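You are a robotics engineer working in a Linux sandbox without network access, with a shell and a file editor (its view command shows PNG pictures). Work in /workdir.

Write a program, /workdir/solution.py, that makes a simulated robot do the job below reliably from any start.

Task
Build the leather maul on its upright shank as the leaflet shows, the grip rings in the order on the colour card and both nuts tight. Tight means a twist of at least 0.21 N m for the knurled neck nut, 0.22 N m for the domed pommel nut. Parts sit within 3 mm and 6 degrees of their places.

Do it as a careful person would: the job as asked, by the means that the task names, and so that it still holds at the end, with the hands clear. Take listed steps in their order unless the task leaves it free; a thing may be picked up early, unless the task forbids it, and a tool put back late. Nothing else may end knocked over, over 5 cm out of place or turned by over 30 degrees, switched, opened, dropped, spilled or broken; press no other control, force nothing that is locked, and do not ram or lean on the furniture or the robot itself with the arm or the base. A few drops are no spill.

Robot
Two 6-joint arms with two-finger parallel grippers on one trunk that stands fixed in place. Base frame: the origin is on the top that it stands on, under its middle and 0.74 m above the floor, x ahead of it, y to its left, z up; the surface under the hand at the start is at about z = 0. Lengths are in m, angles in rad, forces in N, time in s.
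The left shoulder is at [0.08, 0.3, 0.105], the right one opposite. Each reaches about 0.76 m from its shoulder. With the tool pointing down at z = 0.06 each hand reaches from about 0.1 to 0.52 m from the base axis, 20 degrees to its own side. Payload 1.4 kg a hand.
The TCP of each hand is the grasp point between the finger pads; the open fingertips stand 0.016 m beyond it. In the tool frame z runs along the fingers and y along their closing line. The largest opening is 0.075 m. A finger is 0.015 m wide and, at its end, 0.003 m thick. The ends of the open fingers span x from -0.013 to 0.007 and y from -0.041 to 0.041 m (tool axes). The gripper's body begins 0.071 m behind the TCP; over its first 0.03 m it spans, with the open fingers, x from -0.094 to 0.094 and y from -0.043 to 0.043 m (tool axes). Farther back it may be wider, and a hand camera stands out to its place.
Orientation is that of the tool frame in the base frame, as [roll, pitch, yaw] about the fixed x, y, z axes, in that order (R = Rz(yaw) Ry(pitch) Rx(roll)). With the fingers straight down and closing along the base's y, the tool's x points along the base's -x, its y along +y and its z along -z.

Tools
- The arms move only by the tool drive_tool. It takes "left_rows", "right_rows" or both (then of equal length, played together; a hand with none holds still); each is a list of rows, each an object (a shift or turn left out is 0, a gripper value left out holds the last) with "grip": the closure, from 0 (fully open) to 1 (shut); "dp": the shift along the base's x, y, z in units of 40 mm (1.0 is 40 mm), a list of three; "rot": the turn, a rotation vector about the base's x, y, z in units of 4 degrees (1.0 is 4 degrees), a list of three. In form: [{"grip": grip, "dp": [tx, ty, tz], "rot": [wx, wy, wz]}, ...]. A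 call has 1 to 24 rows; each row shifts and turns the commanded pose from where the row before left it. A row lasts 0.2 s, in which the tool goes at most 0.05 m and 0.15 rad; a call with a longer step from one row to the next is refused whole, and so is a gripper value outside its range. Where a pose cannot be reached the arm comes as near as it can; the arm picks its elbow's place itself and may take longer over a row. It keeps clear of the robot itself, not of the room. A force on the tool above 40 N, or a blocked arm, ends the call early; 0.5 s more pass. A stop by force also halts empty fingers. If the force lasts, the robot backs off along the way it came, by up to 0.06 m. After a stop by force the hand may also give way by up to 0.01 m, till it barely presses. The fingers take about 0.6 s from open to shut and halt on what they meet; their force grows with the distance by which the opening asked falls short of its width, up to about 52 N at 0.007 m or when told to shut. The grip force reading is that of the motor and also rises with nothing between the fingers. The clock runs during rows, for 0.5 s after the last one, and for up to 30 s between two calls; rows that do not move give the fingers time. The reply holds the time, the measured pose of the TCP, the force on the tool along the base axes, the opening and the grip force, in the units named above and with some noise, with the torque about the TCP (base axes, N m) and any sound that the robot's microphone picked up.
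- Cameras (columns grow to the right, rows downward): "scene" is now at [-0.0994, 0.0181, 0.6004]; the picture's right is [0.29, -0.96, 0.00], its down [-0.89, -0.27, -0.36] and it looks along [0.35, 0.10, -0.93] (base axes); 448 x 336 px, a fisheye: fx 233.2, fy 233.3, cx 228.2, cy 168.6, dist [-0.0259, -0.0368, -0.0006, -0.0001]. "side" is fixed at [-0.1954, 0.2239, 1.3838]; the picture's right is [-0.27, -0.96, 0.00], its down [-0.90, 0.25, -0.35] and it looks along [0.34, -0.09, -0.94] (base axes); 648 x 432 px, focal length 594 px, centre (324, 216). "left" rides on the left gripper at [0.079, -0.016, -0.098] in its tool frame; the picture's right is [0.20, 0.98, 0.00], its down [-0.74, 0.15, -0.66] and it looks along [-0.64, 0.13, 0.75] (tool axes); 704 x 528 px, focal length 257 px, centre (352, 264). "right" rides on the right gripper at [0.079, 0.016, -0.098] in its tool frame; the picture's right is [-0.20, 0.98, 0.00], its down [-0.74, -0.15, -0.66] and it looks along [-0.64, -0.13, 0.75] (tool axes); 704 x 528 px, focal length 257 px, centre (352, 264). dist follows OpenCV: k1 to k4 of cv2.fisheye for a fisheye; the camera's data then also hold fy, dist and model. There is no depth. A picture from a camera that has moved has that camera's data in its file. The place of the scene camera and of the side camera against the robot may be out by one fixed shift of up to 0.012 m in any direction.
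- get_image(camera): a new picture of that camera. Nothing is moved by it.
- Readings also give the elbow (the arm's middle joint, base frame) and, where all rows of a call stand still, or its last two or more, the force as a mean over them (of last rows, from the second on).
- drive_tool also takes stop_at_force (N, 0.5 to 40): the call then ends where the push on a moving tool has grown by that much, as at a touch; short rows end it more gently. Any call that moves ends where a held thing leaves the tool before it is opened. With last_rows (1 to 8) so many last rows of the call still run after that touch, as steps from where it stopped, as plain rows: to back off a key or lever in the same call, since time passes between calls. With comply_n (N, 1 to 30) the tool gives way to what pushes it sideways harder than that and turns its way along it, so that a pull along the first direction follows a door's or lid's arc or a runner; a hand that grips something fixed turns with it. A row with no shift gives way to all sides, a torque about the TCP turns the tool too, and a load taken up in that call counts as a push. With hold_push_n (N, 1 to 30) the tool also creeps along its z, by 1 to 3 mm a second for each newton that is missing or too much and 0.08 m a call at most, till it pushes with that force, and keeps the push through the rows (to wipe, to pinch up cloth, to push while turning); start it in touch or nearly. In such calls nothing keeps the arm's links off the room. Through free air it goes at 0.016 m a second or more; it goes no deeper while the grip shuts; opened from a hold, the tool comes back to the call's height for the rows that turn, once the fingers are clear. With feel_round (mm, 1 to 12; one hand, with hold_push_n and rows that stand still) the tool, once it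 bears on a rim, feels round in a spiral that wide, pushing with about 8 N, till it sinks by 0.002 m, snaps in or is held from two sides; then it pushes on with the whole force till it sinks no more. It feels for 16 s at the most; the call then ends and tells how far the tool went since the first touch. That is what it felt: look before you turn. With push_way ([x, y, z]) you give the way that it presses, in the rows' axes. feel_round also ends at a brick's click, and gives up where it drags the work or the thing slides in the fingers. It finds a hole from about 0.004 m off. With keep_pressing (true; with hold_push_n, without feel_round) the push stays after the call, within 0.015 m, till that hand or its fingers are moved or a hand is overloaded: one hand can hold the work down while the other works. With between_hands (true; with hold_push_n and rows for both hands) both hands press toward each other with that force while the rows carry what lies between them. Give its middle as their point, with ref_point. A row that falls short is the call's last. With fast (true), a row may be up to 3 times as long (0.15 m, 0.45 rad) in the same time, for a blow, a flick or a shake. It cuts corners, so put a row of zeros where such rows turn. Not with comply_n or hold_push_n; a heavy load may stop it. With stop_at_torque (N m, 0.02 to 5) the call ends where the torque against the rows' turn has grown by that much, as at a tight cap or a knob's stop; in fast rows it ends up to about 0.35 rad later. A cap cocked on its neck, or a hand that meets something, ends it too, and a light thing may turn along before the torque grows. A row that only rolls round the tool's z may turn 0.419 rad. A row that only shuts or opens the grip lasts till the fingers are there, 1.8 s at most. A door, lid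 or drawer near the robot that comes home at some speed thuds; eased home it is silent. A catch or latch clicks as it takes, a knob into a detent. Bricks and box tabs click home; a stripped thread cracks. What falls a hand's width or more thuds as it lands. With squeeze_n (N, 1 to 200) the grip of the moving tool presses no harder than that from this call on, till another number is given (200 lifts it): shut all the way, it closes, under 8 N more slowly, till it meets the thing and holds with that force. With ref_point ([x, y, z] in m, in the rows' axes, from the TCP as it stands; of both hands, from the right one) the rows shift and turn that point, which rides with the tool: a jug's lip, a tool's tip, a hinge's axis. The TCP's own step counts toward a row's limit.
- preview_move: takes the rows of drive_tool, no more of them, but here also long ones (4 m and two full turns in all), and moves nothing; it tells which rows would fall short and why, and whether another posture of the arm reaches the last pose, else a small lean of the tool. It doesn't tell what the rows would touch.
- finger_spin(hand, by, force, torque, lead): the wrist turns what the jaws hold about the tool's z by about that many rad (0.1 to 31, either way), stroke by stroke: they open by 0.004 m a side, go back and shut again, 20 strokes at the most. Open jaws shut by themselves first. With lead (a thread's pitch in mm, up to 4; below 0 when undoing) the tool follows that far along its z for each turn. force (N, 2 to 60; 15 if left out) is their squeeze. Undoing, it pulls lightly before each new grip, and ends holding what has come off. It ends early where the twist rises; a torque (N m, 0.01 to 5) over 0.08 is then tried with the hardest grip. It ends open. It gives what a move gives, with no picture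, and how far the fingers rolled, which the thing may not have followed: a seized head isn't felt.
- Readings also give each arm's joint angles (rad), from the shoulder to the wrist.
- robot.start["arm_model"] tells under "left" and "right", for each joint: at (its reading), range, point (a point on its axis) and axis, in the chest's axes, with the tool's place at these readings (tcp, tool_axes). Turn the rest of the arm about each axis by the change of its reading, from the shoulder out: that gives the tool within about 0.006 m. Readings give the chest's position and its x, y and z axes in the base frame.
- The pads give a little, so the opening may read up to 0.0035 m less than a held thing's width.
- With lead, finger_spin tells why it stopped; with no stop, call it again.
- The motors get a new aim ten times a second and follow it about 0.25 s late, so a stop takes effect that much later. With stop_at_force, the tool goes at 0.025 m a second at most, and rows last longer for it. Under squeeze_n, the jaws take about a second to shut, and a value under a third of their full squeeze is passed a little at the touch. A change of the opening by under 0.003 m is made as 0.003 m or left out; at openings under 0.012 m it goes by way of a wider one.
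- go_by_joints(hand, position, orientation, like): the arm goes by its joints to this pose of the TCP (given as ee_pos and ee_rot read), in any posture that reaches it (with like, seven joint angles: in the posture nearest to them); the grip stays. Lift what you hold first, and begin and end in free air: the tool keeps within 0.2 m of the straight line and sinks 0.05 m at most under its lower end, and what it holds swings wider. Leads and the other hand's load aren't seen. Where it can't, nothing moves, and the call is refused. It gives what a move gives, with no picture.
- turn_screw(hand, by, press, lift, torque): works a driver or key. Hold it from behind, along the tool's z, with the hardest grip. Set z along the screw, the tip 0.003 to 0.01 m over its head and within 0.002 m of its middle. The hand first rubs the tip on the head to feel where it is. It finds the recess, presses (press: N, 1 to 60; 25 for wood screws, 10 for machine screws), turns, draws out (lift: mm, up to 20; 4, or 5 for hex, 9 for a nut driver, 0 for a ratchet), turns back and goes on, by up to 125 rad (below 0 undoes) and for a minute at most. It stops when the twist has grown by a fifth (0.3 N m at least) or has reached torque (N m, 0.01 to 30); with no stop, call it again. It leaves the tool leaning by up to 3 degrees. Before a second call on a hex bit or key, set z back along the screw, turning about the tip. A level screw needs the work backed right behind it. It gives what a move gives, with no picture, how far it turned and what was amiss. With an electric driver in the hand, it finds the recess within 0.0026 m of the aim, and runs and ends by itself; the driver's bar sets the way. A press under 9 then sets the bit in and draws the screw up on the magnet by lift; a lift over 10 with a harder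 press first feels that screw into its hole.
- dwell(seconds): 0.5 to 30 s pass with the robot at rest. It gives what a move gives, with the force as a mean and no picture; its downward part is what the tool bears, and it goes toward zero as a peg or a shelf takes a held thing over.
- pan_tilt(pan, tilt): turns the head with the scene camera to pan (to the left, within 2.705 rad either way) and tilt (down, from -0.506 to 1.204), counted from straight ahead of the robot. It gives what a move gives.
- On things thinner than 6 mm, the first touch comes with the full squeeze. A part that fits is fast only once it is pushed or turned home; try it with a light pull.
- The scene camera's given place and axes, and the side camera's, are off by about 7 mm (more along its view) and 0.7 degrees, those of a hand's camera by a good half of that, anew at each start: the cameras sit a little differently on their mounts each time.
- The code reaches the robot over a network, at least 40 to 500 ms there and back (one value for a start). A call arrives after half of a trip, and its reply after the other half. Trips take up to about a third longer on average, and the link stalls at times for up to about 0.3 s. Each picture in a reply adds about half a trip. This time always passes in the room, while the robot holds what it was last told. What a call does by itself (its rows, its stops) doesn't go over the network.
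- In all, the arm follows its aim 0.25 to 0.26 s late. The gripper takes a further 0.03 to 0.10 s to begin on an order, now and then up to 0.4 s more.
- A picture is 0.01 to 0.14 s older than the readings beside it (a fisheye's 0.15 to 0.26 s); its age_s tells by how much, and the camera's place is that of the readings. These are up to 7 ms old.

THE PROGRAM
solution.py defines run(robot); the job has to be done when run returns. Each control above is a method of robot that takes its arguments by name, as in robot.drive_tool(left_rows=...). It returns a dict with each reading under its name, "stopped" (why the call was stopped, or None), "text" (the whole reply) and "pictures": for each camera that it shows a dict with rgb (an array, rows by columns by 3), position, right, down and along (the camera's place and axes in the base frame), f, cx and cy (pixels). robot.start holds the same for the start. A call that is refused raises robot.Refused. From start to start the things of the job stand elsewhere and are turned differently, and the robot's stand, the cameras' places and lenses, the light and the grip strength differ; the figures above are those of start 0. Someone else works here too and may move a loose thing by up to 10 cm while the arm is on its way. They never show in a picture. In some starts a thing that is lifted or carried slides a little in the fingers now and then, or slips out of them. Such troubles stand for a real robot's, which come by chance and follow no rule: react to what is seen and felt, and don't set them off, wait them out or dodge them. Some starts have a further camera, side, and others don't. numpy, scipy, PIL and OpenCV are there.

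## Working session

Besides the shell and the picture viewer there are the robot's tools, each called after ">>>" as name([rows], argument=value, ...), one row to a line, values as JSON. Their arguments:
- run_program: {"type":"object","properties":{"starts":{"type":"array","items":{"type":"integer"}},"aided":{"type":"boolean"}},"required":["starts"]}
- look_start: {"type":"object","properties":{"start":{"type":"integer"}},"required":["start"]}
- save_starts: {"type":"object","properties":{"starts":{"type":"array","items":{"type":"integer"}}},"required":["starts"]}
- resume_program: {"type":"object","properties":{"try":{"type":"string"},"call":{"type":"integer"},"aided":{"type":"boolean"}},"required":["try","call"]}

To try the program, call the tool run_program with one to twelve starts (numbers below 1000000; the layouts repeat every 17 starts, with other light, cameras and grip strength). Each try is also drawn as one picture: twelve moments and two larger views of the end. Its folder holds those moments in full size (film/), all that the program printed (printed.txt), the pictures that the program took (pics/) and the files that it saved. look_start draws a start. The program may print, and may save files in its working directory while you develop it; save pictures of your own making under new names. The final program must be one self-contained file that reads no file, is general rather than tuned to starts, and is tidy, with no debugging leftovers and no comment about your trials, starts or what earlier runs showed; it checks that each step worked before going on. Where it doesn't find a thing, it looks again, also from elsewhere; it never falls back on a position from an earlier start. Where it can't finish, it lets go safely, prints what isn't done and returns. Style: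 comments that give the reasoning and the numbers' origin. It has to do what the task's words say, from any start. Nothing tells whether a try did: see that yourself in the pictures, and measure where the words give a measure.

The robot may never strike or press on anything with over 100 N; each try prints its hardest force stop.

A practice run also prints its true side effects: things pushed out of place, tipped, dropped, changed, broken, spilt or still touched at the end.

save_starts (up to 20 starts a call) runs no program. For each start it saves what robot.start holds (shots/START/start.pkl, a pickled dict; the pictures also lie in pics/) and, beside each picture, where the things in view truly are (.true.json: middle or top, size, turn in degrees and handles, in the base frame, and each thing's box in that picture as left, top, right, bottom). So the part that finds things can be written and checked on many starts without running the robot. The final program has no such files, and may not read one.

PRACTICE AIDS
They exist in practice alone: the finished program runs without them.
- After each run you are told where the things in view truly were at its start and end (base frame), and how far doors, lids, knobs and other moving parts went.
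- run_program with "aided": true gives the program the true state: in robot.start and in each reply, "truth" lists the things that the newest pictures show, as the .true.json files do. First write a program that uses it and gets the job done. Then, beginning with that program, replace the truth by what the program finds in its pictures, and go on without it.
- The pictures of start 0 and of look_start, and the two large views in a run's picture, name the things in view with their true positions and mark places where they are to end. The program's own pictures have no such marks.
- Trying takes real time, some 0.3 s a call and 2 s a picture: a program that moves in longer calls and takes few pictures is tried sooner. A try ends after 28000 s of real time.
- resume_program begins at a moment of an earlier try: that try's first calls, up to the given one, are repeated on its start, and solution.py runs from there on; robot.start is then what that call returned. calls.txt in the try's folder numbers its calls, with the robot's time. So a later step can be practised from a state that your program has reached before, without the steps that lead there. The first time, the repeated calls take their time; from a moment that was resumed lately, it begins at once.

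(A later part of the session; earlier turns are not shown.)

```bash
cd /workdir; sed -n 1290,1660p solution.py
```

```text
        unless a wall is near."""
        bearing = np.sign(arm.foot[1]) * np.array([25, 45, 65, 85, 5, -15]) * DEG
        p = arm.foot + np.c_[0.15 * np.cos(bearing), 0.15 * np.sin(bearing), np.full(6, 0.27)]
        q = arm.solve(p, aim(bearing, np.full(6, 45 * DEG)))[0]
        centres, radii = arm.balls(q)
        free = (self.room.wall_distance(centres) - radii).min(-1)
        return q[free >= min(free.max(), 0.025)]

    def make_way(self, arm, postures):
        """Get this arm clear of the postures that the other one is about to take."""
        centres = self.room.other(arm).balls(postures)[0].reshape(-1, 3)
        radii = np.tile(self.room.other(arm).balls()[1], len(postures))
        choices = np.vstack([arm.q, self.rests(arm)])
        apart = np.array([(cdist(centres, c) - r - radii[:, None]).min() for c, r in map(arm.balls, choices)])
        for k in np.argsort(-np.minimum(apart, ARMS_APART + 0.035), kind="stable"):
            if k == 0 or self.travel(arm, choices[k]):
                return

    def park(self, arm):
        return any(norm(arm.q - q) < 0.1 or self.travel(arm, q) for q in self.rests(arm))

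    def go_to_best(self, arm, postures, merit, share=lambda q: 1):
        """Travel to the free posture with the most merit. `share` tells how much of a posture's
        merit holds; it is slow, so only the most promising ones are asked."""
        order = np.argsort(-merit)[:min(400, np.count_nonzero(merit > 0))]
        if len(order):
            order = order[self.room.clearance(arm, postures[order]) > 0.03]
        ranked = []
        for k in order[:80]:
            if len(ranked) > 3 and merit[k] < ranked[0][0]:
                break
            ranked = sorted(ranked + [(merit[k] * share(postures[k]), k)], reverse=True)
            ranked = [item for item in ranked if item[0] > 0]
        return any(self.travel(arm, postures[k]) for _, k in ranked[:5])


# ---------------------------------------------------------------------------- finding things

# Places on the table that one of the arms can reach, 4 cm apart.
CELLS = at_height(grid(np.arange(-0.08, 0.65, 0.04), np.arange(-0.68, 0.69, 0.04)), 0.005)
SEATED = 0.004        # a part on its seat shows within 2 mm of it, and the next one 8 mm or more off


class Finder(Mover):
    """Moves the cameras about and keeps the map up to date."""

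    def picture(self, arm):
        return self.robot.get_image(camera=arm.hand)["pictures"][arm.hand]

    def view(self, arm):
        return self.room.view(self.picture(arm), arm)

    def overview(self, pan=0.0, tilt=1.0):
        self.robot.pan_tilt(pan=pan, tilt=tilt)
        # The fisheye's picture is up to 0.26 s old, so the head has to rest first.
        self.robot.dwell(seconds=0.5)
        return self.room.view(self.robot.get_image(camera="scene")["pictures"]["scene"])

    def raise_hands(self):
        """Nothing is known of the table yet, so the hands go straight up and then back."""
        for arm in self.room.arms:
            self.grip(arm, FULL_GAP)
            self.slide(arm, at_height(arm.tool()[0], 0.27), aim(0.0, 38 * DEG), step=0.03)
            self.slide(arm, *arm.tool(self.rests(arm)[0]), step=0.03)

    def find_fixtures(self):
        """The shank's plate, the card and the leaflet, roughly, from the head's camera."""
        far = np.arange(0.25, 0.76, 0.012), np.arange(-0.7, 0.71, 0.012), np.arange(-60, 61, 4) * DEG
        near = np.arange(0.12, 0.55, 0.008), np.arange(-0.5, 0.51, 0.008), np.arange(-90, 90, 15) * DEG
        wanted = [(Box, PLATE, plate_template(PLATE, 0.008), grid(*near)),
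                  (Sign, CARD_SIZE, sign_template(CARD_SIZE, 0.012), grid(*far)),
                  (Sign, LEAFLET_SIZE, sign_template(LEAFLET_SIZE, 0.012), grid(*far))]
        best, views = [(0, None)] * 3, []
        for pan, tilt in ((0, 1.0), (0.5, 0.9), (-0.5, 0.9), (0, 0.7)):
            views.append(self.overview(pan, tilt))
            for k, (kind, size, template, poses) in enumerate(wanted):
                pose, score = best_pose(views[-1:], template, poses)
                if score > best[k][0]:
                    best[k] = score, kind(pose[:2], pose[2], size)
            if min(score for score, _ in best) > 0.6:
                break
        for name, (score, _) in zip(("shank", "colour card", "leaflet"), best):
            if score < 0.45:
                raise Trouble(f"the {name} was not found")
        self.room.plate, self.room.card, self.room.leaflet = (box for _, box in best)
        self.room.add_overview(views[0])

    def scan(self, arm, points, weights, used):
        """Look from where the most of these weighted points show well, and unlike the `used`
        postures. Returns the picture and how well each point showed, or None."""
        def quality(q):
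            framed, rays = arm.frames(q, points)
            steep = -unit(rays)[..., 2]
            # Within 0.3 m a ring is over 27 px wide; at 0.5 m, or under 25 degrees, its bore is lost.
            return framed * np.clip((0.5 - norm(rays)) / 0.2, 0, 1) * np.clip((steep - 0.42) / 0.2, 0, 1)

        def share(q):
            worth = quality(q) * weights
            counted = worth > 0.02 * worth.max()
            return worth[counted] @ self.room.in_sight(arm, q, points[counted]) / worth.sum()

        postures = arm.poses[:2000]
        merit = quality(postures) @ weights
        for q in used:
            merit[norm(postures - q) < 0.5] = 0
        if not self.go_to_best(arm, postures, merit, share):
            return None
        used.append(arm.q)
        picture = self.picture(arm)
        self.room.add_look(self.room.view(picture, arm))
        return picture, quality(arm.q) * self.room.in_sight(arm, arm.q, points)

    def survey(self):
        """Calibrate each arm on seven pictures of the parts, then refine the fixtures' places."""
        room, views = self.room, []
        boxes = room.plate, room.card, room.leaflet
        edges = [sign.face(np.array([-0.4, 0, 0.4]) * sign.size[1], 0.005) for sign in boxes[1:]]
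        marks = np.vstack([[at_height(t.xy, 0.005) for t in (*room.things, room.plate)], *edges])
        points = np.vstack([marks, CELLS])
        for arm in room.arms:
            weights = np.r_[np.ones(len(marks)), 0.04 * np.exp(-(norm(CELLS[:, :2] - room.plate.xy) / 0.35) ** 2)]
            used, pictures = [], []
            while len(used) < 7 or room.looks[arm] < 5 and len(used) < 12:
                picture, shown = self.scan(arm, points, weights, used) or (None, None)
                if picture is None:
                    break
                pictures.append(picture)
                weights *= 1 - 0.5 * shown
            if room.looks[arm] < 3:
                raise Trouble(f"the {arm.hand} hand sees too few parts to be calibrated")
            # In the median of the pictures only the fingers stay sharp.
            room.add_fingers(room.view(dict(pictures[0], rgb=np.median([p["rgb"] for p in pictures], 0)), arm))
            views += [(picture, arm) for picture in pictures]
            self.park(arm)
        views = [room.view(picture, arm) for picture, arm in views]
        for box, template in zip(boxes, (plate_template, sign_template, sign_template)):
            pose = np.r_[box.xy, box.yaw]
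            for slack, span in ((0.006, 0.036), (0.003, 0.006), (0.0015, 0.002)):
                around = grid(*[np.linspace(-span, span, 13)] * 2, np.linspace(-1, 1, 7) * min(span / box.size[1] * 2, 0.2))
                pose = best_pose(views, template(box.size, slack), pose + around)[0]
            box.xy, box.yaw = pose[:2], pose[2]
        room.doubt = 0.0

    def look_at(self, arm, points, merit, used=(), depth=0.035, allowed=lambda q: True):
        """Take the arm to where all the points are in view, which lie at most `depth` inside
        what is looked at, and away from the `used` postures. `merit` rates lines of sight."""
        framed, rays = arm.frames(arm.poses, points)
        merit = framed.all(1) * merit(rays.mean(1)) * (1 - 0.05 * norm(arm.poses - arm.q))
        for q in used:
            merit[norm(arm.poses - q) < 0.6] = 0
        return self.go_to_best(arm, arm.poses, merit,
                               lambda q: self.room.in_sight(arm, q, points, depth).all() and allowed(q))

    def inspect(self, arm, thing):
        """Whether the part shows at its place from one of two good viewpoints."""
        middle = at_height(thing.xy, thing.shape.middle)
        points = middle + 0.8 * thing.shape.bulk * np.vstack([UP, turn(2, np.arange(4) * np.pi / 2)[:, 0]])

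        def merit(ray):
            return np.exp(-((norm(ray) - 0.2) / 0.1) ** 2) * np.clip(-unit(ray)[:, 2] - 0.5, 0, 0.3)

        used = []
        while len(used) < 2 and thing in self.room.things and self.look_at(arm, points, merit, used, 2 * thing.shape.bulk):
            used.append(arm.q)
            if thing in self.room.add_look(self.view(arm)):
                return True
        return False

    def read_card(self):
        room = self.room
        corners = room.card.face(np.array([-0.04, 0.06, -0.04, 0.06]), np.array([0.02, 0.02, 0.13, 0.13]))
        facing = unit(np.cross(corners[2] - corners[0], corners[1] - corners[0]))

        def merit(ray):
            return unit(ray) @ facing * 0.2 / np.maximum(norm(ray), 0.2)

        for arm in sorted(room.arms, key=lambda arm: norm(arm.foot[:2] - room.card.xy)):
            used = []
            while len(used) < 3 and self.look_at(arm, corners, merit, used):
                used.append(arm.q)
                if room.read_card(self.view(arm)):
                    return
            self.park(arm)
        raise Trouble("the colour card could not be read")

    def find(self, index, near=None):
        """Each part is told from the others with more certainty when all are known. So the table
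        is searched while any from `index` on is missing: first `near` where one was lost, then
        wherever the head's camera shows something new. If that ends without it, the result is
        the place of anything unknown that has shown."""
        room = self.room
        unseen, bares = np.ones(len(CELLS)), []
        used = {arm: [] for arm in room.arms}
        for look in range(24):
            if not room.missing(index):
                return None
            if look % 8 == (0 if near is None else 2):
                for arm in room.arms:
                    self.park(arm)
                for pan in (0, 0.6, -0.6)[:1 + 2 * (look > 2)]:
                    room.add_overview(self.overview(pan, 1.1))
            hints = [t for t in room.things if not t.sightings]
            weights = np.exp(-(norm(CELLS[:, :2] - room.plate.xy) / 0.4) ** 2)
            if near is not None:
                weights += 10 * np.exp(-(norm(CELLS[:, :2] - near) / 0.12) ** 2)
            points = np.vstack([CELLS, *(at_height(t.xy, 0.005) for t in hints)])
            weights = np.r_[weights * unseen, np.full(len(hints), 30)]
            focus = weights @ points / weights.sum()
            # The nearer arm takes two looks out of three.
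            arm = sorted(room.arms, key=lambda arm: norm(arm.foot - focus))[look % 3 == 2]
            self.park(room.other(arm))
            picture, shown = self.scan(arm, points, weights, used[arm]) or (None, np.zeros(len(points)))
            bares += [room.bare(room.view(picture, arm))] if picture else []
            unseen *= 1 - 0.85 * shown[:len(CELLS)]
            ruled_out = [t for t, well in zip(hints, shown[len(CELLS):]) if well > 0.5 and not t.sightings]
            room.things = [t for t in room.things if t not in ruled_out]
        room.things = [t for t in room.things if t.sightings]
        return room.stray(bares, room.missing(index)[0]) if bares and room.missing(index) else None

    def surround(self, xy):
        """Up to five views of the table round xy, from different sides."""
        weights, views = np.exp(-(norm(CELLS[:, :2] - xy) / 0.08) ** 2), []
        for arm in sorted(self.room.arms, key=lambda arm: -norm(arm.foot[:2] - xy)):
            self.park(self.room.other(arm))
            used = []
            for _ in range(5 - len(views) if arm.foot[1] * xy[1] > 0 else 2 * (abs(xy[1]) < 0.15)):
                seen = self.scan(arm, CELLS, weights, used)
                if seen:
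                    views.append(self.room.view(seen[0], arm))
                    weights = weights * (1 - 0.5 * seen[1])
        return views

    def rise(self, index, arm):
        """How far over its seat a part shows on the shank; None if the stack ends below it. It is
        enough if `arm`, which has just left the part, sees it seated; else more views are added."""
        room, shape = self.room, ORDER[index]
        centre = at_height(room.plate.xy, SEATS[index] + shape.middle)
        rises = np.arange(-0.016, np.clip(TIP - SEATS[index], 0.03, 0.09), 0.0005)
        points = centre + np.array([[0, 0, -0.01], [0, 0, 0.03]])

        def merit(ray):
            slope = np.arcsin(-unit(ray)[:, 2])
            return np.exp(-((norm(ray) - 0.17) / 0.1) ** 2 - ((slope - 0.3) / 0.4) ** 2)

        scores, used, rise = [], {each: [] for each in room.arms}, -1
        for k, viewer in enumerate([arm] + 2 * sorted(room.arms, key=lambda each: norm(each.foot - centre))):
            if viewer and (k == 0 or self.look_at(viewer, points, merit, used[viewer], 0.05)):
                used[viewer].append(viewer.q)
                view = self.view(viewer)
                scores.append(view.stack_ends(shape, centre, rises))
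                score = np.mean(scores, 0)
                # The plain head shows with a score of 0.3 to 0.6, the other parts with 0.5 to 0.9,
                # and the background of the bare rod with up to 0.4 in a single view.
                rise = rises[score.argmax()] if score.max() > (0.23 if arm and shape is HEAD else 0.33) else -1
                if abs(rise) < SEATED and (arm or len(scores) > 2):
                    break
        return rise if rise > -SEATED else None


# ---------------------------------------------------------------------------- the job

FINGERTIPS = np.array([0, 0, 0.015])      # the point between the fingertips, in tool axes
PADS = np.array([0, 0, 0.007])            # the point that takes a nut on the shank
HOVER = 0.010                             # a part is lined up this far over the shank's tip
# The tool cannot stand upright as high as the tip, and from 35 degrees on its camera comes too
# near the table at a flat part. So parts are taken at a slant, and threaded at the same one.
SLANTS = np.array([30, 35, 25, 40]) * DEG
HEAD_SLANTS = np.array([55, 50, 45, 40, 35, 30]) * DEG
ANY_SLANTS = np.array([30, 20, 10, 0, -10, -20, -28, -35]) * DEG
TIPPING_SLANTS = np.array([-35, -25, -15, 30, 40, 50]) * DEG
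LIFT = 0.035                              # takes a part or a finger over the tallest flat part
FIRST_TURN = 60 * DEG                     # lets the pommel's thread catch
# For each nut: the twist asked for (N m), its thread's lead, and how far over its final middle
# it is gripped at first and at last. The neck nut is gripped high, as the fingers have to stay
# over the wide washer; the pommel is gripped low, as they would slip off its dome.
NUTS = {NECK_NUT: (0.21, 0.00175, 0.009, 0.0045), POMMEL: (0.22, 0.00125, 0.005, -0.001)}
RISEN = 0.17                              # a twist (N m) above what the joints' friction gives


class Load:
    """A part in a hand. `centre` and `axes` are its pose in tool axes, `home` the thing that it
    was on the table, and the yaw and pitch at which it was taken."""

    def __init__(self, shape, centre, axes, home):
        self.shape, self.centre, self.axes, self.home = shape, centre, axes, home
        self.tries = 0                    # at putting it back


def heading(R):
    """The level direction in which a tool with a level closing line leans."""
    return np.cross(R[..., 1], UP)


def yaw_from(R, yaw):
    """The angle from the compass direction `yaw` to the tool's heading."""
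    x, y, _ = heading(R) @ turn(2, yaw)
    return np.arctan2(y, x)


def opening(shape):
    return min(2 * shape.radius + 0.016, FULL_GAP)


class Builder(Finder):
    """Takes the parts, threads them on the shank and tightens the nuts."""

    def __init__(self, robot):
        super().__init__(robot, Map(robot.start))
        self.done = 0                     # parts that are on the shank, nuts only once tight
        self.begin_part()

    def begin_part(self):
        self.faults = 0                   # since it was last seen to how the present part lies
        self.lost_at = None               # where the present part was last known to be
        self.maybe_on = False             # whether it was let go or lost over the shank
        self.caution = 0.001              # space to be kept beside the balls that cover the hand
        self.tried = []                   # arm, place and tool axes of each attempt at the present part
        self.swung = []                   # arm and pitch of each attempt to work it on the shank

    # ---- planning

    def rate(self, arm, xy, path, yaw, pitch, gap, touching):
        """Merit, for each yaw and pitch, of taking the fingertips through `path`, which lists
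        distance back from xy, height and added yaw. It is above 0 if the joints have room and
        nothing is touched."""
        R = np.array([aim(yaw + turned, pitch) for _, _, turned in path])
        points = np.array([at_height(xy, z) - back * heading(axes) for (back, z, _), axes in zip(path, R)])
        q, room = arm.solve(points - R @ FINGERTIPS, R)
        free = self.room.clearance(arm, q, gap, touching, alone=True)
        return np.minimum((room - 0.05) / 0.25, (free - self.caution) / 0.015).min(0).clip(None, 1)

    def dare(self):
        """The balls stand out beyond the hand by some millimetres, which are used if nothing else will do."""
        self.caution = max(self.caution - 0.002, -0.005)

    def novelty(self, arm, xy, yaw, pitch):
        """An attempt that failed counts against those like it, so that the next one differs."""
        R, factor = aim(yaw, pitch), np.ones(np.shape(yaw))
        for other, place, before in self.tried:
            if other is arm and norm(place - xy) < 0.02:
                factor = factor * np.where(norm(rotvec(R @ before.T)) < 0.3, 0.4, 1)
        return factor

    def best_yaws(self, arm, xy, path, pitches, gap, touching, axis=None):
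        """For each pitch the best yaw and its merit: as square to the arm as may be, and within
        12 degrees of a level `axis`."""
        aside = np.arange(-84, 85, 7) * DEG
        yaws = np.arctan2(*(xy - arm.foot[:2])[::-1]) + aside
        ways = grid(yaws, pitches).T
        merit = self.rate(arm, xy, path, *ways, gap, touching) * self.novelty(arm, xy, *ways)
        if axis is not None:
            merit *= abs(turn(2, ways[0])[..., 1] @ axis) < np.sin(12 * DEG)
        merit = merit.reshape(len(yaws), -1) * (1 - 0.15 * abs(aside[:, None]))
        return yaws[merit.argmax(0)], merit.max(0)

    def at_table(self, arm, xy, thing, pitches, axis=None):
        floor = self.room.floor(xy, thing.shape)
        path = [(0, floor + thing.shape.hold + rise, 0) for rise in (0, LIFT / 2, LIFT)]
        return self.best_yaws(arm, xy, path, pitches, opening(thing.shape), thing, axis)

    def at_shank(self, arm, shape, pitches):
        on = TIP + shape.hold
        first = FIRST_TURN / 2 * (shape is POMMEL)
        path = [(0.07, on + HOVER + 0.01, first), (0, on + HOVER + 0.005, first)]
        if shape is POMMEL:
            path += [(0, on + HOVER, -first), (0.05, on, -first)]
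        else:
            # Whether the fingers clear the rod is seen to when the part is let down.
            path += [(0.05, max(TIP - 0.09, self.room.built) + shape.hold, 0)]
        return self.best_yaws(arm, self.room.plate.xy, path, pitches, opening(shape), self.room.plate)
```

```bash
cd /workdir; sed -n 1660,2000p solution.py
```

```text
    def direct_plan(self, thing, xy):
        """Merit, arm, pitch and the yaws at table and shank for taking a part from xy straight to its place."""
        pitches, plans = HEAD_SLANTS if thing.shape is HEAD else SLANTS, []
        for arm in self.room.arms:
            there, take = self.at_table(arm, xy, thing, pitches)
            here, thread = self.at_shank(arm, thing.shape, pitches)
            merit = np.minimum(take, thread) * (1 - 0.08 * np.arange(len(pitches)))
            k = merit.argmax()
            plans.append((merit[k], arm, pitches[k], there[k], here[k]))
        return max(plans, key=lambda plan: plan[0])

    def free_spot(self, arm, thing, pitch, better_than):
        """Where this arm can set the part down so that it can then be taken to the shank, and the yaw."""
        # Between the arms' feet and the shank there is sure to be table.
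        spots = grid(np.arange(0.14, 0.43, 0.02), np.arange(-0.34, 0.35, 0.02))
        # The hand is 0.11 long from its middle to its camera, and should be free to turn.
        spots = spots[norm(spots - self.room.plate.xy) > 0.125]
        space = self.room.distance(at_height(spots, 0), thing) - thing.shape.radius
        order = np.argsort(norm(spots - thing.xy) - 2 * space.clip(0, 0.05))
        best = better_than, None
        for xy in spots[order][space[order] > 0.025][:150:2]:
            yaw, merit = self.at_table(arm, xy, thing, [pitch])
            if merit[0] > 0.2:
                best = max(best, (self.direct_plan(thing, xy)[0], (xy, yaw[0])), key=lambda item: item[0])
            if best[0] > 0.5:
                break
        return best[1]

    def relay_plan(self, thing, better_than, axis=None):
        """Arm, yaw and pitch for taking a part that cannot go straight to the shank, and the place,
        yaw and pitch for setting it down where it can; or None. If the head lies along a level
        `axis`, the hand tips it by 65 degrees or more: leaning by under 40, it falls on its base."""
        pitches, plans = ANY_SLANTS if axis is None else TIPPING_SLANTS, []
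        for arm in self.room.arms:
            yaws, merits = self.at_table(arm, thing.xy, thing, pitches, axis)
            merits *= 1 if axis is None else abs(pitches - pitches.mean())
            plans += [(merit, arm, yaw, pitch) for merit, yaw, pitch in zip(merits, yaws, pitches) if merit > 0]
        for _, arm, yaw, pitch in sorted(plans, key=lambda plan: -plan[0])[:6]:
            later = pitch if axis is None else pitches[-1 if pitch < 0 else 0]
            spot = self.free_spot(arm, thing, later, better_than)
            if spot:
                return arm, (yaw, pitch), (*spot, later)
        return None

    def swing_plan(self, shape, height):
        """Arm, pitch and the first and last yaw of the longest free clockwise swing round the
        shank, 110 degrees at most. The flatter the hand, the better its wrist lies for the twist."""
        xy, plans = self.room.plate.xy, []
        path = [(0, height - 0.005, 0), (0, height + 0.005, 0), (0.02, height - 0.005, 0)]
        for pitch in np.array([55, 50, 45, 40]) * DEG:
            for arm in self.room.arms:
                yaws = np.arctan2(*(xy - arm.foot[:2])[::-1]) + np.arange(90, -91, -5) * DEG
                merit = self.rate(arm, xy, path, yaws, np.full(len(yaws), pitch), opening(shape), self.room.plate)
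                spans = [(k, k + steps) for steps in range(6, 23) for k in range(len(yaws) - steps)]
                spans = [(a, b) for a, b in spans if merit[a:b + 1].min() > 0.3]
                if spans:
                    a, b = max(spans, key=lambda span: span[1] - span[0] - 0.01 * abs(sum(span) + 1 - len(yaws)))
                    # Stretched far out, an arm strays from its path and drags the shank along.
                    worth = (b - a) * 0.6 ** self.swung.count((arm, pitch)) - 40 * norm(xy - arm.foot[:2])
                    plans.append((worth, arm, pitch, yaws[[a, b]]))
        if not plans:
            raise Trouble(f"no hand can swing round the {shape.name}")
        return max(plans, key=lambda plan: plan[0])[1:]

    # ---- taking and setting down

    def holds(self, arm):
        """The pads give up to 3.5 mm; a part taken off its middle leaves a narrower gap."""
        return bool(arm.load) and -0.004 < arm.gap - 2 * arm.load.shape.radius < 0.002

    def forget(self, thing):
        self.room.things, self.lost_at = [t for t in self.room.things if t is not thing], thing.xy

    def reach_over(self, arm, thing, xy, R):
        """Bring the open hand 0.06 over the part, or in a tight spot just over it."""
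        heights = self.room.floor(xy, thing.shape) + thing.shape.hold + np.array([0.06, LIFT, 0])
        q, room = arm.solve(at_height([xy] * 3, heights) - R @ FINGERTIPS, np.array([R] * 3))
        self.make_way(self.room.other(arm), q)
        tight = room[0] < 0.05 or self.room.clearance(arm, q[0]) < 0.004
        self.go(arm, q[int(tight)], within=0.1)

    def look_again(self, arm, index, thing, yaw, pitch):
        """Where a last look from above shows the part. That sighting shares most of its errors
        with the posture in which the part is then taken."""
        room, shape = self.room, thing.shape
        # The tall head fits into the picture only from farther off.
        if shape is not HEAD:
            self.reach_over(arm, thing, thing.xy, aim(yaw, pitch))
        if not (shape is not HEAD and thing in room.add_look(self.view(arm)) or self.inspect(arm, thing)):
            self.forget(thing)
            raise Trouble(f"the {shape.name} is no longer where it was")
        if thing not in room.choices(index):
            raise Trouble(f"from close by that is not the {shape.name} wanted")
        if self.rate(arm, thing.xy, [(0, shape.hold, 0)], yaw, pitch, opening(shape), thing) < -0.2:
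            raise Trouble(f"something has come in the way beside the {shape.name}")
        return thing.sightings[-1].xy

    def take(self, arm, thing, yaw, pitch, index=None):
        """Grip the part and lift it a little; with its `index`, after making sure of it."""
        shape, R = thing.shape, aim(yaw, pitch)
        self.tried.append((arm, thing.xy, R))
        self.make_way(self.room.other(arm), arm.solve(at_height(thing.xy, shape.hold + LIFT), R)[0][None])
        self.grip(arm, opening(shape))
        xy = thing.xy if index is None else self.look_again(arm, index, thing, yaw, pitch)
        floor = self.room.floor(xy, shape)
        centre, down = at_height(xy, floor + shape.middle), at_height(xy, floor + shape.hold) - R @ FINGERTIPS
        self.reach_over(arm, thing, xy, R)
        self.slide(arm, down + 0.025 * UP, R)
        self.settle(arm, down + 0.025 * UP, R, 0.002, 2)
        self.slide(arm, down, R, step=0.006)
        # The fingertips are to touch the table; pressed on harder, they would jam as they shut.
        for _ in range(3):
            if arm.force[2] < 4:
                self.settle(arm, down, R, 0.001, 1)
        # On the table they can read 5 mm high; on top of a part they stay 8 mm higher or more.
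        if arm.tool()[0][2] > down[2] + 0.0065:
            raise Trouble(f"the fingers do not get down beside the {shape.name}")
        self.forget(thing)
        self.grip(arm, 0, squeeze=45 if shape in (HEAD, LYING_HEAD) else 30)
        p, R = arm.tool()
        arm.load = Load(shape, (centre - p) @ R * [1, 0, 1], R.T, (thing, yaw, pitch))
        if not self.holds(arm):
            arm.load = None
            raise Trouble(f"the fingers did not close on the {shape.name}")
        self.slide(arm, p + (LIFT + 0.005) * UP, R)
        if not self.holds(arm):
            raise Trouble(f"the {shape.name} did not stay in the fingers")

    def set_down(self, arm, xy, yaw, pitch):
        """Stand the part on the table; at another pitch than it was taken with, on its edge."""
        shape, R = arm.load.shape, aim(yaw, pitch)
        down = at_height(xy, -(shape.points @ (R @ arm.load.axes)[2]).min()) - R @ arm.load.centre
        self.tried.append((arm, xy, R))
        self.make_way(self.room.other(arm), arm.solve(down, R)[0][None])
        self.carry(arm, down + LIFT * UP, yaw, pitch)
        self.slide(arm, down + 0.012 * UP, R)
        self.settle(arm, down + 0.012 * UP, R, 0.002, 2)
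        self.slide(arm, down - 0.002 * UP, R, step=0.004)
        self.grip(arm, opening(shape))
        arm.load, self.lost_at = None, xy
        self.room.add(Thing(xy, shape, 0.04))
        self.slide(arm, down + LIFT * UP, R)

    def relay(self, thing, better_than, index=None, axis=None):
        """Move a part to where it can be taken to the shank from; False if there is no way."""
        plan = self.relay_plan(thing, better_than, axis)
        if plan:
            arm, here, there = plan
            self.take(arm, thing, *here, index)
            self.set_down(arm, *there)
        return bool(plan)

    def push_plans(self, thing, centre, ways):
        """Merit, arm, tool axes, the fingertips' first and last place and the part's goal for each way of
        pushing it: a flat part to any side, one on edge along its axis and three quarters of the way up."""
        room, shape, flat = self.room, thing.shape, ways is COMPASS
        behind, travel = (shape.radius + 0.014, 2 * shape.radius) if flat else (shape.middle + 0.02, shape.radius + 0.005)
        for way in ways:
            start, end, goal = centre + np.outer([-behind, shape.radius, travel], way)
            for p in start, end:
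                bottom = max(room.floor(p, RING), centre[2] - shape.middle)
                p[2] = bottom + RING.hold if flat else centre[2] + shape.radius / 2
            # Rated 6 mm higher, the fingers do not count as touching what they slide on.
            first, last = ([(0, p[2] + rise, 0) for rise in (0.006, LIFT)] for p in (start, end))
            # It should end with space round it, and not stray toward the table's edge.
            cramped = np.clip(1 - (room.distance(at_height(goal, 0), thing) - shape.radius) / 0.025, 0, 2)
            astray = max(norm(goal[:2] - room.plate.xy) - 0.15, 0)
            for arm in room.arms:
                yaws, merits = self.best_yaws(arm, start[:2], first, ANY_SLANTS, 0, None if flat else thing)
                merits = np.minimum(merits, self.rate(arm, end, last, yaws, ANY_SLANTS, 0, thing))
                k = merits.argmax()
                if merits[k] > -0.2:
                    merit = min(merits[k], 0.5) + self.novelty(arm, start[:2], yaws[k], ANY_SLANTS[k])
                    yield merit - cramped / 2 - 3 * astray, arm, aim(yaws[k], ANY_SLANTS[k]), start, end, goal[:2]

    def push(self, thing, centre, ways=COMPASS):
        """With shut fingers, push a flat part out of a tight spot, or one on edge over."""
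        plans = list(self.push_plans(thing, centre, ways))
        if not plans:
            self.dare()
            raise Trouble(f"the {thing.shape.name} is out of reach")
        _, arm, R, start, end, goal = max(plans, key=lambda plan: plan[0])
        self.tried.append((arm, start[:2], R))
        path = np.array([start + LIFT * UP, start, end, end + LIFT * UP]) - R @ FINGERTIPS
        self.grip(arm, 0)
        self.go(arm, arm.solve(path[0], R)[0])
        self.settle(arm, path[0], R, 0.003, 2)
        self.settle(arm, path[1], R, 0.002, 2)
        self.forget(thing)
        self.slide(arm, path[2], R, step=0.006)
        self.slide(arm, path[3], R)
        self.lost_at = goal
        self.room.add(Thing(goal, thing.shape, 0.04))
        self.grip(arm, FULL_GAP)

    def put_right(self, index, near, reach):
        """See whether a part has fallen on edge or onto the plate within `reach` of a place, and if so
        get it flat onto free table."""
        room = self.room
        views, shape = self.surround(near), (room.missing(index) or [ORDER[index]])[0]
        score, centre, axis = room.fallen(views, shape, near, reach) if views else (0, UP, UP)
        flat, thing = axis[2] > 0.5, Thing(centre[:2], shape, 0.04)
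        in_order = centre[2] < shape.middle + 0.002 and any(t and norm(t.xy - thing.xy) < 0.012 for t in room.assign(index))
        if score < 0.22 or in_order:
            return False
        room.things = [t for t in room.things if norm(t.xy - thing.xy) > 0.012]
        room.add(thing)
        if shape is HEAD and not flat:
            thing.shape = LYING_HEAD
        # Where no hand can tip the head, a push may, and at least gives it another place.
        if not (self.relay(thing, 0.1) if flat else shape is HEAD and self.relay(thing, 0, axis=axis)):
            # The pommel has to fall on its base.
            self.push(thing, centre, COMPASS if flat else [-axis] if shape is POMMEL else [-axis, axis])
        return True

    # ---- threading

    def low_way(self, arm, goal, yaw, pitch, touching):
        """Postures for three legs that take the TCP to `goal` with the part level: low over the
        table, straight up and across; or None. A part that falls far onto an edge can roll off
        the table, so it is raised only near the goal, and over a bare spot."""
        p, R = arm.tool()
        first, slant = yaw + yaw_from(R, yaw), np.arctan2(R[:, 2] @ heading(R), -R[2, 2])
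        spots = np.vstack([p[:2], goal[:2] + grid(*[np.arange(-0.18, 0.181, 0.02)] * 2)])
        space = self.room.distance(at_height(spots, 0)) - arm.load.shape.radius
        order = np.argsort(norm(spots - goal[:2]) + 0.2 * norm(spots - p[:2]) - 2 * space.clip(0, 0.035))
        for spot in spots[order][space[order] > 0.015][:120]:
            for midway in (yaw, (first + yaw) / 2, first):
                corners = np.array([[*p, first, slant], [*spot, p[2] + 0.012, midway, pitch],
                                    [*spot, goal[2] + 0.01, yaw, pitch], [*goal, yaw, pitch]])
                # A row goes 0.025 m or turns 0.1 rad at most.
                counts = (norm(np.diff(corners, axis=0) / [0.025, 0.025, 0.025, 0.1, 0.1]) + 1).astype(int)
                path = np.vstack([np.linspace(a, b, count + 1)[1:] for a, b, count in zip(corners, corners[1:], counts)])
                q, room = arm.solve(path[:, :3], aim(*path[:, 3:].T))
                if room.min() > 0.03:
                    low, high = np.split(q, [counts[:2].sum()])
                    free = np.r_[self.room.clearance(arm, low, alone=True),
                                 self.room.clearance(arm, high, touching=touching, alone=True)]
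                    # Only near either end may the hand have less than 12 mm to spare.
                    needed = 0.004 * np.minimum(np.arange(len(q)), np.arange(len(q), 0, -1)).clip(0, 3)
                    if (free > needed).all():
                        return np.split(q, np.cumsum(counts)[:2])
        return None

    def carry(self, arm, goal, yaw, pitch, shank=None):
        """Bring the TCP to `goal`, which may lie just over the `shank`. The load makes the arm sag,
        so its height is put right before the last stretch, which then passes over the tip."""
        other, R, way = self.room.other(arm), aim(yaw, pitch), (arm, goal, yaw, pitch, shank)
        legs = self.low_way(*way) or self.sidestep(arm) and self.low_way(*way)
        postures = np.vstack(legs or [arm.solve(goal, R)[0]])
        self.make_way(other, postures)
        if legs and self.room.clearance(arm, postures, touching=shank).min() > -0.002:
            beside = arm.tool(legs[1][-1])
            for leg in legs[:2]:
                self.pass_through(arm, leg)
        else:
            beside = goal - (0.07 if shank else 0) * heading(R) + 0.008 * UP, R
            self.go(arm, arm.solve(*beside)[0])
        self.settle(arm, *beside, 0.003, 2)
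        self.slide(arm, goal, R, step=0.02)

    def post_watcher(self, arm, used):
        """Bring the other hand's camera to where it sees part and rod from the side, unlike the
        `used` postures; False if there is no such place."""
        room, watcher, now = self.room, self.room.other(arm), arm.q
        p, R = arm.tool()
        lowered = arm.solve(p - 0.08 * UP, R)[0]
        points = at_height(room.plate.xy, TIP) + np.array([[0, 0, -0.03], [0, 0, 0.025]])

        def merit(ray):
            square = abs(unit(ray[:, :2]) @ R[:2, 1])
            slope = np.arcsin(-unit(ray)[:, 2])
            return (square > 0.6) * square * np.exp(-((norm(ray) - 0.17) / 0.15) ** 2 - ((slope - 0.25) / 0.5) ** 2)

        def leaves_room(q):
            arm.q = lowered
            free = room.clearance(watcher, q) > 0.02
            arm.q = now
            return free

        return self.look_at(watcher, points, merit, used, 0.09, leaves_room)

    def misalignment(self, arm, watched):
        """The level shift that brings the part over the rod, and where the rod stands. Each camera
        measures the rod against the part across its own line of sight, so its calibration drops
        out. What no camera shows is taken from the map."""
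        room, load = self.room, arm.load
        p, R = arm.tool()
        centre = p + R @ load.centre
        lines, rod_at, part_at = [R[:, 1], heading(R)], np.zeros(2), np.zeros(2)
        for k, viewer in enumerate((arm, room.other(arm))[:1 + watched]):
            for last in (viewer is arm, True):
                view = self.view(viewer)
                rod = view.rod(room.plate.xy, max(room.built + 0.002, TIP - 0.055))
                upright = rod is not None and abs(rod) < 0.008
                # Before print, or a wall of its own shade, the rod is mistaken or lost; the watcher can move.
                if upright or last or not self.post_watcher(arm, [viewer.q]):
                    break
            # The fingers centre the part in their own camera's view.
            part = self.part_seen(arm, view) if k else 0
            if not upright and not self.faults:
                raise Trouble("the shank does not show upright in its place")
            if rod is not None and part is not None:
                lines[k], rod_at[k], part_at[k] = view.across(centre), rod, part
        rod_xy, part_xy = (np.linalg.solve(np.array(lines)[:, :2], offsets) for offsets in (rod_at, part_at))
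        return at_height(room.plate.xy + rod_xy - centre[:2] - part_xy, 0), room.plate.xy + rod_xy

    def part_seen(self, arm, view):
        """How far across the view the bottom of the held part shows from where it should be; None
        if it does not show. It may have slid in the fingers, or turned about their closing line."""
        load = arm.load
        p, R = arm.tool()
        centre = p + R @ load.centre
        across = view.across(centre)
        finger = min((p + arm.finger(side) @ R.T for side in (1, -1)), key=lambda corners: norm(corners.mean(0) - view.p))
        shifts = grid(np.arange(-0.01, 0.0101, 0.00025), np.arange(-0.01, 0.0101, 0.0005))
        tilts = np.arange(-15, 16, 3) * DEG
        axes = R @ turn(1, tilts) @ load.axes
        scores = np.array([view.seek(centre + load.shape.points @ each.T, shifts @ [across, UP], finger) for each in axes])
        # Of fits that are nearly as good, the one nearest to how the part was taken is likeliest.
        scores -= 0.05 * (norm(shifts) / 0.008) ** 2 + 0.04 * (tilts[:, None] / (12 * DEG)) ** 2
        tilt, k = np.unravel_index(scores.argmax(), scores.shape)
        if scores.max() < 0.4:
            return None
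        if abs(tilts[tilt]) > 10 * DEG:
            raise Trouble(f"the {load.shape.name} has turned in the fingers")
        return shifts[k, 0] - load.shape.middle * axes[tilt, :, 2] @ across

    def thread(self, arm, yaw, pitch):
        """Bring the part over the shank, line it up and start it down the rod. Returns where the
        TCP is when the part is level with the tip."""
        room, shape = self.room, arm.load.shape
        self.tried.append((arm, room.plate.xy, aim(yaw, pitch)))
        yaw += FIRST_TURN / 2 * (shape is POMMEL)
        R = aim(yaw, pitch)
        hover = at_height(room.plate.xy, TIP + HOVER + shape.middle) - R @ arm.load.centre
        self.carry(arm, hover, yaw, pitch, room.plate)
        # Pressing 12 mm past a miss takes about 4 N, and leaves the hand within 3 mm of the tip.
        depth, posts = 0.008 if shape is POMMEL else 0.012, []
        for _ in range(3):
```

```bash
cd /workdir; sed -n 2000,2340p solution.py
```

```text
        for _ in range(3):
            watched = self.post_watcher(arm, posts)
            posts.append(room.other(arm).q)
            for _ in range(3):
                self.settle(arm, hover, R, 0.0015, 3)
                shift, rod = self.misalignment(arm, watched)
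                hover = at_height(arm.tool()[0] + shift, hover[2])
                if norm(shift) < 0.004:
                    break
            touch = hover - HOVER * UP
            self.settle(arm, touch + 0.006 * UP, R, 0.0006, 5)
            self.slide(arm, touch - depth * UP, R, step=0.0016)
            sunk = touch[2] - arm.tool()[0][2]
            if not self.holds(arm):
                raise Trouble(f"the {shape.name} left the fingers")
            if self.catches(arm, yaw, pitch) if shape is POMMEL else sunk > 0.006:
                room.plate.xy = (room.plate.xy + rod) / 2
                return touch
            self.slide(arm, hover, R, step=0.005)
        raise Trouble(f"the {shape.name} does not go on the shank")

    def catches(self, arm, yaw, pitch):
        """The pommel's blind hole takes only 4 mm of the rod, too little to tell from a miss. So
        it gets a first turn while it is pressed on, and then has to withstand a light pull."""
        self.park(self.room.other(arm))
        p, R = arm.tool()
        self.orbit(arm, p + R @ arm.load.centre, arm.load.centre, (yaw, yaw - FIRST_TURN), pitch)
        p, R = arm.tool()
        self.slide(arm, p + 0.016 * UP, R, step=0.004)
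        lifted = arm.tool()[0][2] - p[2]
        if lifted < 0.004:
            self.slide(arm, arm.tool()[0] - 0.012 * UP, R)
        return lifted < 0.004

    def let_down(self, arm, touch, yaw, pitch):
        """Take the part as far down as the gripper's body allows; it slides the rest by itself."""
        # The body begins 0.086 behind the fingertips; from 53 degrees on it passes behind the rod.
        depth = TIP - self.room.built - 0.002
        if pitch < 53 * DEG:
            depth = min(depth, 0.07 / np.cos(pitch) - 0.005 + arm.load.shape.hold)
        self.lower(arm, touch - depth * UP, aim(yaw, pitch))

    def lower(self, arm, goal, R):
        """Take a part down the rod until the TCP is at `goal`. It can catch on the rod's steps, and
        pressing on would tip the shank. So the hand eases off and tries a little to one side: first
        backward, since a pressed hand gives way forward."""
        for along, across in np.array([(0, 0), (-2, 0), (-4, 0), (-2, 3), (-2, -3), (2, 0)]) / 1000:
            short = 0
            # Friction alone leaves the hand up to 6.5 mm short.
            while short < 0.007:
                if arm.tool()[0][2] < goal[2] + 0.004:
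                    return
                z = max(arm.tool()[0][2] - 0.012, goal[2])
                self.slide(arm, at_height(goal + along * heading(R) + across * R[:, 1], z), R, step=0.006)
                p, axes = arm.tool()
                short = p[2] - z
            self.room.jostled = True
            self.slide(arm, p + (short + 0.002) * UP, axes)
            if z == goal[2]:
                return

    def orbit(self, arm, centre, point, yaws, pitch):
        """Swing the hand round the upright through `centre`, where it keeps its own `point`.
        Returns why it was cut short, or None."""
        yaws = np.linspace(*yaws, int(abs(yaws[1] - yaws[0]) / 0.13) + 2)[1:]
        R = aim(yaws, np.full(len(yaws), pitch))
        return self.follow(arm, arm.solve(centre - R @ point, R)[0])

    def let_go(self, arm):
        """Open and draw back off the rod, as far, level and straight as the arm has room for."""
        self.grip(arm, FULL_GAP)
        arm.load = None
        p, R = arm.tool()
        back, up, turned = grid([0.07, 0.05], [0.005, 0.03, -0.02, 0.06], [0, 0.4, -0.4]).T
        ends, axes = p - back[:, None] * heading(R) + up[:, None] * UP, turn(2, turned) @ R
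        q, room = arm.solve(ends, axes)
        k = np.minimum(room / 10, self.room.clearance(arm, q)).clip(None, 0.005).argmax()
        self.slide(arm, ends[k], axes[k])

    def mount(self, index):
        """Get one part from the table onto the shank. Returns the arm that did it, or None if the
        part has only been brought within reach."""
        shape = ORDER[index]
        stray = self.find(index, self.lost_at)
        # On edge a part can pass for a flat one from one side, and then fails from another.
        if self.faults > 1 or self.room.missing(index):
            self.faults = 0
            for near, reach in (stray, 0.04), (self.lost_at, 0.12), (self.room.plate.xy, 0.09):
                wanted = near is self.lost_at or self.room.missing(index)
                if wanted and near is not None and self.put_right(index, near, reach):
                    return None
        things = self.room.choices(index)
        if not things:
            # What shows but fits no pose may be this part under another. Or else it is on the shank already.
            if stray is not None:
                self.push(Thing(stray, shape, 0.04), at_height(stray, shape.middle))
            self.maybe_on = True
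            raise Trouble(f"the {shape.name} is nowhere to be seen")
        thing = max(things, key=lambda thing: self.direct_plan(thing, thing.xy)[0])
        # Deep shade can hide the table's last 0.1 from the head's camera, but the part lies on it.
        self.room.edges = np.maximum(self.room.edges, OUTWARD[:, :2] @ thing.xy + 0.12)
        merit, arm, pitch, there, here = self.direct_plan(thing, thing.xy)
        if merit < 0.15 and self.relay(thing, max(2 * merit, 0.1), index):
            return None
        if merit <= 0:
            self.push(thing, at_height(thing.xy, shape.middle))
            self.dare()
            return None
        self.take(arm, thing, there, pitch, index)
        touch = self.thread(arm, here, pitch)
        self.maybe_on = True
        if shape is not POMMEL:
            self.let_down(arm, touch, here, pitch)
        self.let_go(arm)
        return arm

    # ---- at the shank

    def close_in(self, shape, centre):
        """Bring open fingers round a part on the shank. Returns arm, pitch and swing."""
        arm, pitch, yaws = self.swing_plan(shape, centre[2])
        R = aim(np.linspace(*yaws, 7), np.full(7, pitch))
        self.swung.append((arm, pitch))
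        self.make_way(self.room.other(arm), arm.solve(centre - R @ PADS, R)[0])
        entries, room = arm.solve(centre - R @ PADS - 0.06 * heading(R) + 0.01 * UP, R)
        k = np.minimum(room / 10, self.room.clearance(arm, entries, opening(shape))).argmax()
        self.grip(arm, opening(shape))
        self.go(arm, entries[k])
        self.slide(arm, centre - R[k] @ PADS, R[k])
        return arm, pitch, yaws

    def swing_to(self, arm, centre, point, yaw, pitch):
        """Swing the open hand round the shank to this yaw."""
        R = aim(yaw, pitch)
        stopped = self.orbit(arm, centre, point, (yaw + yaw_from(arm.tool()[1], yaw), yaw), pitch)
        if stopped:
            raise Trouble(f"the {arm.hand} hand cannot swing round the shank ({stopped})")
        self.settle(arm, centre - R @ point, R, 0.0015, 3)

    def straighten(self):
        """The shank stands loosely in its socket, and a side push of a few newtons can leave it
        leaning by 6 degrees. Fingers that shut round its proper place, from two sides, stand it up."""
        self.room.jostled = False
        centre = at_height(self.room.plate.xy, TIP - 0.03)
        arm, pitch, swing = self.close_in(HEAD, centre)
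        for yaw in swing[[0, 1, 0]]:
            self.swing_to(arm, centre, np.zeros(3), yaw, pitch)
            self.grip(arm, 0, squeeze=20)
            self.grip(arm, opening(HEAD))
        self.let_go(arm)

    def press_home(self, index, rise):
        """Carry a part that sticks on the rod down to its seat; False if the fingers find only the rod."""
        shape = ORDER[index]
        arm = self.close_in(shape, at_height(self.room.plate.xy, SEATS[index] + min(shape.height, HEAD.hold) + rise))[0]
        self.grip(arm, 0, squeeze=20)
        p, R = arm.tool()
        found = arm.gap > shape.radius
        if found:
            self.lower(arm, p - (rise + 0.003) * UP, R)
        self.let_go(arm)
        return found

    def stroke(self, arm, shape, centre, yaws, pitch):
        """Swing back with open fingers, shut them, and swing forward through the yaws until the
        twist rises. Returns how far it got and the twist there, or None and the way in which the
        next grip should move: 1 is up, -1 down."""
        self.swing_to(arm, centre, PADS, yaws[0], pitch)
        self.grip(arm, 0, squeeze=200)
        # Too wide a gap is that of the washer under the nut, too narrow a one that of its upper rim or the rod.
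        excess = arm.gap - 2 * shape.radius
        result = None, np.sign(excess)
        for piece in zip(yaws, yaws[1:]) if -0.0022 < excess < 0.006 else []:
            slipped = self.orbit(arm, centre, PADS, piece, pitch)
            result = (None, -1) if slipped else (yaws[0] - piece[1], arm.torque[2])
            if slipped or arm.torque[2] > RISEN:
                break
        self.grip(arm, opening(shape))
        return result

    def tighten(self, index):
        """Run a nut down in long strokes and tighten it in short ones, with the hardest grip.
        On a tight nut the fingers slip round at 0.35 to 0.6 N m, which the thread bears; wound up
        much further they ride off it, so the twist is read every 50 degrees or less. No stroke is
        stopped by torque, since the wound-up arm would then spring back and loosen the nut.
        Returns the arm used, whether the nut is tight, and whether it turned without end."""
        shape = ORDER[index]
        wanted, lead, first, last = NUTS[shape]
        seat = at_height(self.room.plate.xy, SEATS[index] + shape.middle)
        arm, pitch, swing = self.close_in(shape, seat + first * UP)
        # Strokes on the loose nut show the joints' friction, 0.06 N m or so, which is taken off.
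        # The readings scatter by 0.04, so twice that is added to what is aimed for.
        loose, tight, turns, lifts, firm, half = [0.06], [], 0, [], wanted + 0.08, 13 * DEG
        # Either nut is down after six turns.
        while turns < 9 and len(lifts) < 6 and len(tight) < 9 and sum(twist > firm for twist in tight[1:]) < 2:
            height = max(first - lead * turns, last) + np.clip(sum(lifts), -0.005, 0.01)
            yaws = (swing.mean() + np.array([half, -half])).clip(*swing[::-1]) if tight else np.linspace(*swing, 4)
            angle, found = self.stroke(arm, shape, seat + height * UP, yaws, pitch)
            if angle is None:
                lifts.append(0.0025 * found)
                continue
            # A softer arm has to be wound up further for the same twist.
            if tight and found - np.median(loose) < firm:
                half = min(half + 4 * DEG, 25 * DEG)
            if found < RISEN:
                loose, tight, turns = loose + [found], [], turns + angle / (2 * np.pi)
            else:
                tight.append(found - np.median(loose))
        self.let_go(arm)
        return arm, sum(twist > wanted for twist in tight[1:]) >= 2, turns >= 9

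    def turn_over(self, index, rise):
        """The neck nut's faces look alike, but upside down, as a fall can leave it, it slides over its
        thread. So it is drawn off the rod, stood on edge and pushed over onto its other face."""
        room, shape = self.room, ORDER[index]
        # It is gripped 4 mm over its middle, clear of the washer.
        low, high = at_height([room.plate.xy] * 2, np.array([SEATS[index] + rise, TIP + HOVER]) + shape.middle + 0.004)
        arm, pitch, swing = self.close_in(shape, low)
        yaws, path = np.linspace(*swing, 7), [(0, high[2], 0), (0.07, high[2], 0)]
        yaw = yaws[self.rate(arm, high, path, yaws, np.full(7, pitch), opening(shape), room.plate).argmax()]
        R, thing, tipped = aim(yaw, pitch), Thing(room.plate.xy, shape, 0.04), max(pitch - 90 * DEG, ANY_SLANTS.min())
        spot = self.free_spot(arm, thing, tipped, 0)
        if not spot:
            raise Trouble(f"there is no room to turn the {shape.name} over")
        self.swing_to(arm, low, PADS, yaw, pitch)
        self.grip(arm, 0, squeeze=30)
        arm.load = Load(shape, PADS - 0.004 * R[2], R.T, (thing, yaw, pitch))
        self.slide(arm, high - R @ PADS, R, step=0.006)
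        self.settle(arm, high - R @ PADS, R, 0.003)
        room.built, room.jostled, self.maybe_on = SEATS[index], True, False
        self.slide(arm, high - R @ PADS - 0.07 * heading(R), R)
        self.set_down(arm, *spot, tipped)
        self.push(room.things[-1], at_height(spot[0], shape.radius), [heading(aim(spot[1], tipped))])

    # ---- the whole

    def put_on(self, index):
        """One attempt at a place in the order; whether the part is then there for good."""
        room, shape = self.room, ORDER[index]
        if room.jostled:
            self.straighten()
        arm = None if self.maybe_on else self.mount(index)
        if not self.maybe_on:
            return False
        room.built = SEATS[index + 1]
        arm, tight, endless = self.tighten(index) if shape in NUTS else (arm, False, False)
        rise = self.rise(index, arm)
        # On a leaning shank a part may stick, and is looked for in the wrong place.
        if room.jostled or rise is None or rise > SEATED:
            self.straighten()
            rise = self.rise(index, None)
        if tight:
            # Gap and twist tell that a nut is on and tight; the picture adds whether it is down.
            if rise is not None and rise > SEATED:
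                print(f"The {shape.name} is tight, but seems to stand {1000 * rise:.0f} mm over its seat.")
            return True
        # A loose nut rests on the start of its thread, up to 0.01 over its seat.
        if rise is not None and rise > SEATED + 0.01 * (shape in NUTS) and self.press_home(index, rise):
            raise Trouble(f"the {shape.name} stuck {1000 * rise:.0f} mm over its seat")
        # The plain head is hard to see, but easy to feel.
        if shape is HEAD and (rise is None or rise > SEATED):
            rise = 0 if self.press_home(index, 0) else None
        if rise is None:
            room.built, self.maybe_on, self.lost_at = SEATS[index], False, room.plate.xy
            raise Trouble(f"the {shape.name} is not on the shank")
        if endless and shape is NECK_NUT:
            self.turn_over(index, max(rise, 0))
        if shape in NUTS:
            raise Trouble(f"the {shape.name} does not get tight")
        return True

    def recover(self):
        """After a fault: get the hands empty and out of the way, an empty one first. A part that
        is not yet on the rod goes back on the table; if that fails three times, it is let go."""
        for arm in sorted(self.room.arms, key=lambda arm: bool(arm.load)):
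            p, R = arm.tool()
            at_shank = bool(self.room.plate) and norm(p[:2] - self.room.plate.xy) < 0.04
            self.room.jostled |= bool(at_shank)
            held = arm.load and not self.maybe_on and (self.holds(arm) if at_shank else arm.gap > 0.005)
            if held and arm.load.tries < 3:
                arm.load.tries += 1
                if at_shank:
                    over = at_height(p, max(p[2], TIP + HOVER + arm.load.shape.middle - (R @ arm.load.centre)[2]))
                    self.settle(arm, over, R, 0.003)
                    self.slide(arm, over - 0.07 * heading(R), R)
                thing, yaw, pitch = arm.load.home
                self.set_down(arm, *self.free_spot(arm, thing, pitch, 0) or (thing.xy, yaw), pitch)
            else:
                if arm.load:
                    arm.load, self.lost_at, self.maybe_on = None, p[:2], at_shank
                if at_shank:
                    self.let_go(arm)
                # Opened no wider than on its way down, the hand has room to rise again.
                self.grip(arm, arm.opened)
                if p[2] < 0.09:
                    q, room = arm.solve(np.linspace(p, p + 0.06 * UP, 6), R)
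                    self.follow(arm, q[:1 + np.cumprod(room[1:] > 0).sum()])
            if not self.park(arm) and self.sidestep(arm):
                self.park(arm)

    def prepare(self):
        self.raise_hands()
        self.find_fixtures()
        self.survey()
        self.read_card()
        if not self.room.missing(0):
            self.room.things = [thing for thing in self.room.things if thing.sightings]
        self.room.adjust()

    def build(self):
        while self.done < len(ORDER):
            for attempt in range(18):
                try:
                    if attempt:
                        self.recover()
                    if self.put_on(self.done):
                        break
                except Trouble as trouble:
                    self.faults += 1
                    print(f"Trying again: {trouble}.")
            else:
                raise Trouble(f"the {ORDER[self.done].name} could not be put on")
            self.done += 1
            self.begin_part()


def run(robot):
    builder = Builder(robot)
    try:
        builder.prepare()
        builder.build()
    except Trouble as trouble:
        print(f"Stopped: {trouble}. Not done: {', '.join(shape.name for shape in ORDER[builder.done:])}.")
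    for _ in range(5):
        try:
            return builder.recover()
        except Trouble as trouble:
            print(f"While clearing the hands: {trouble}.")
```

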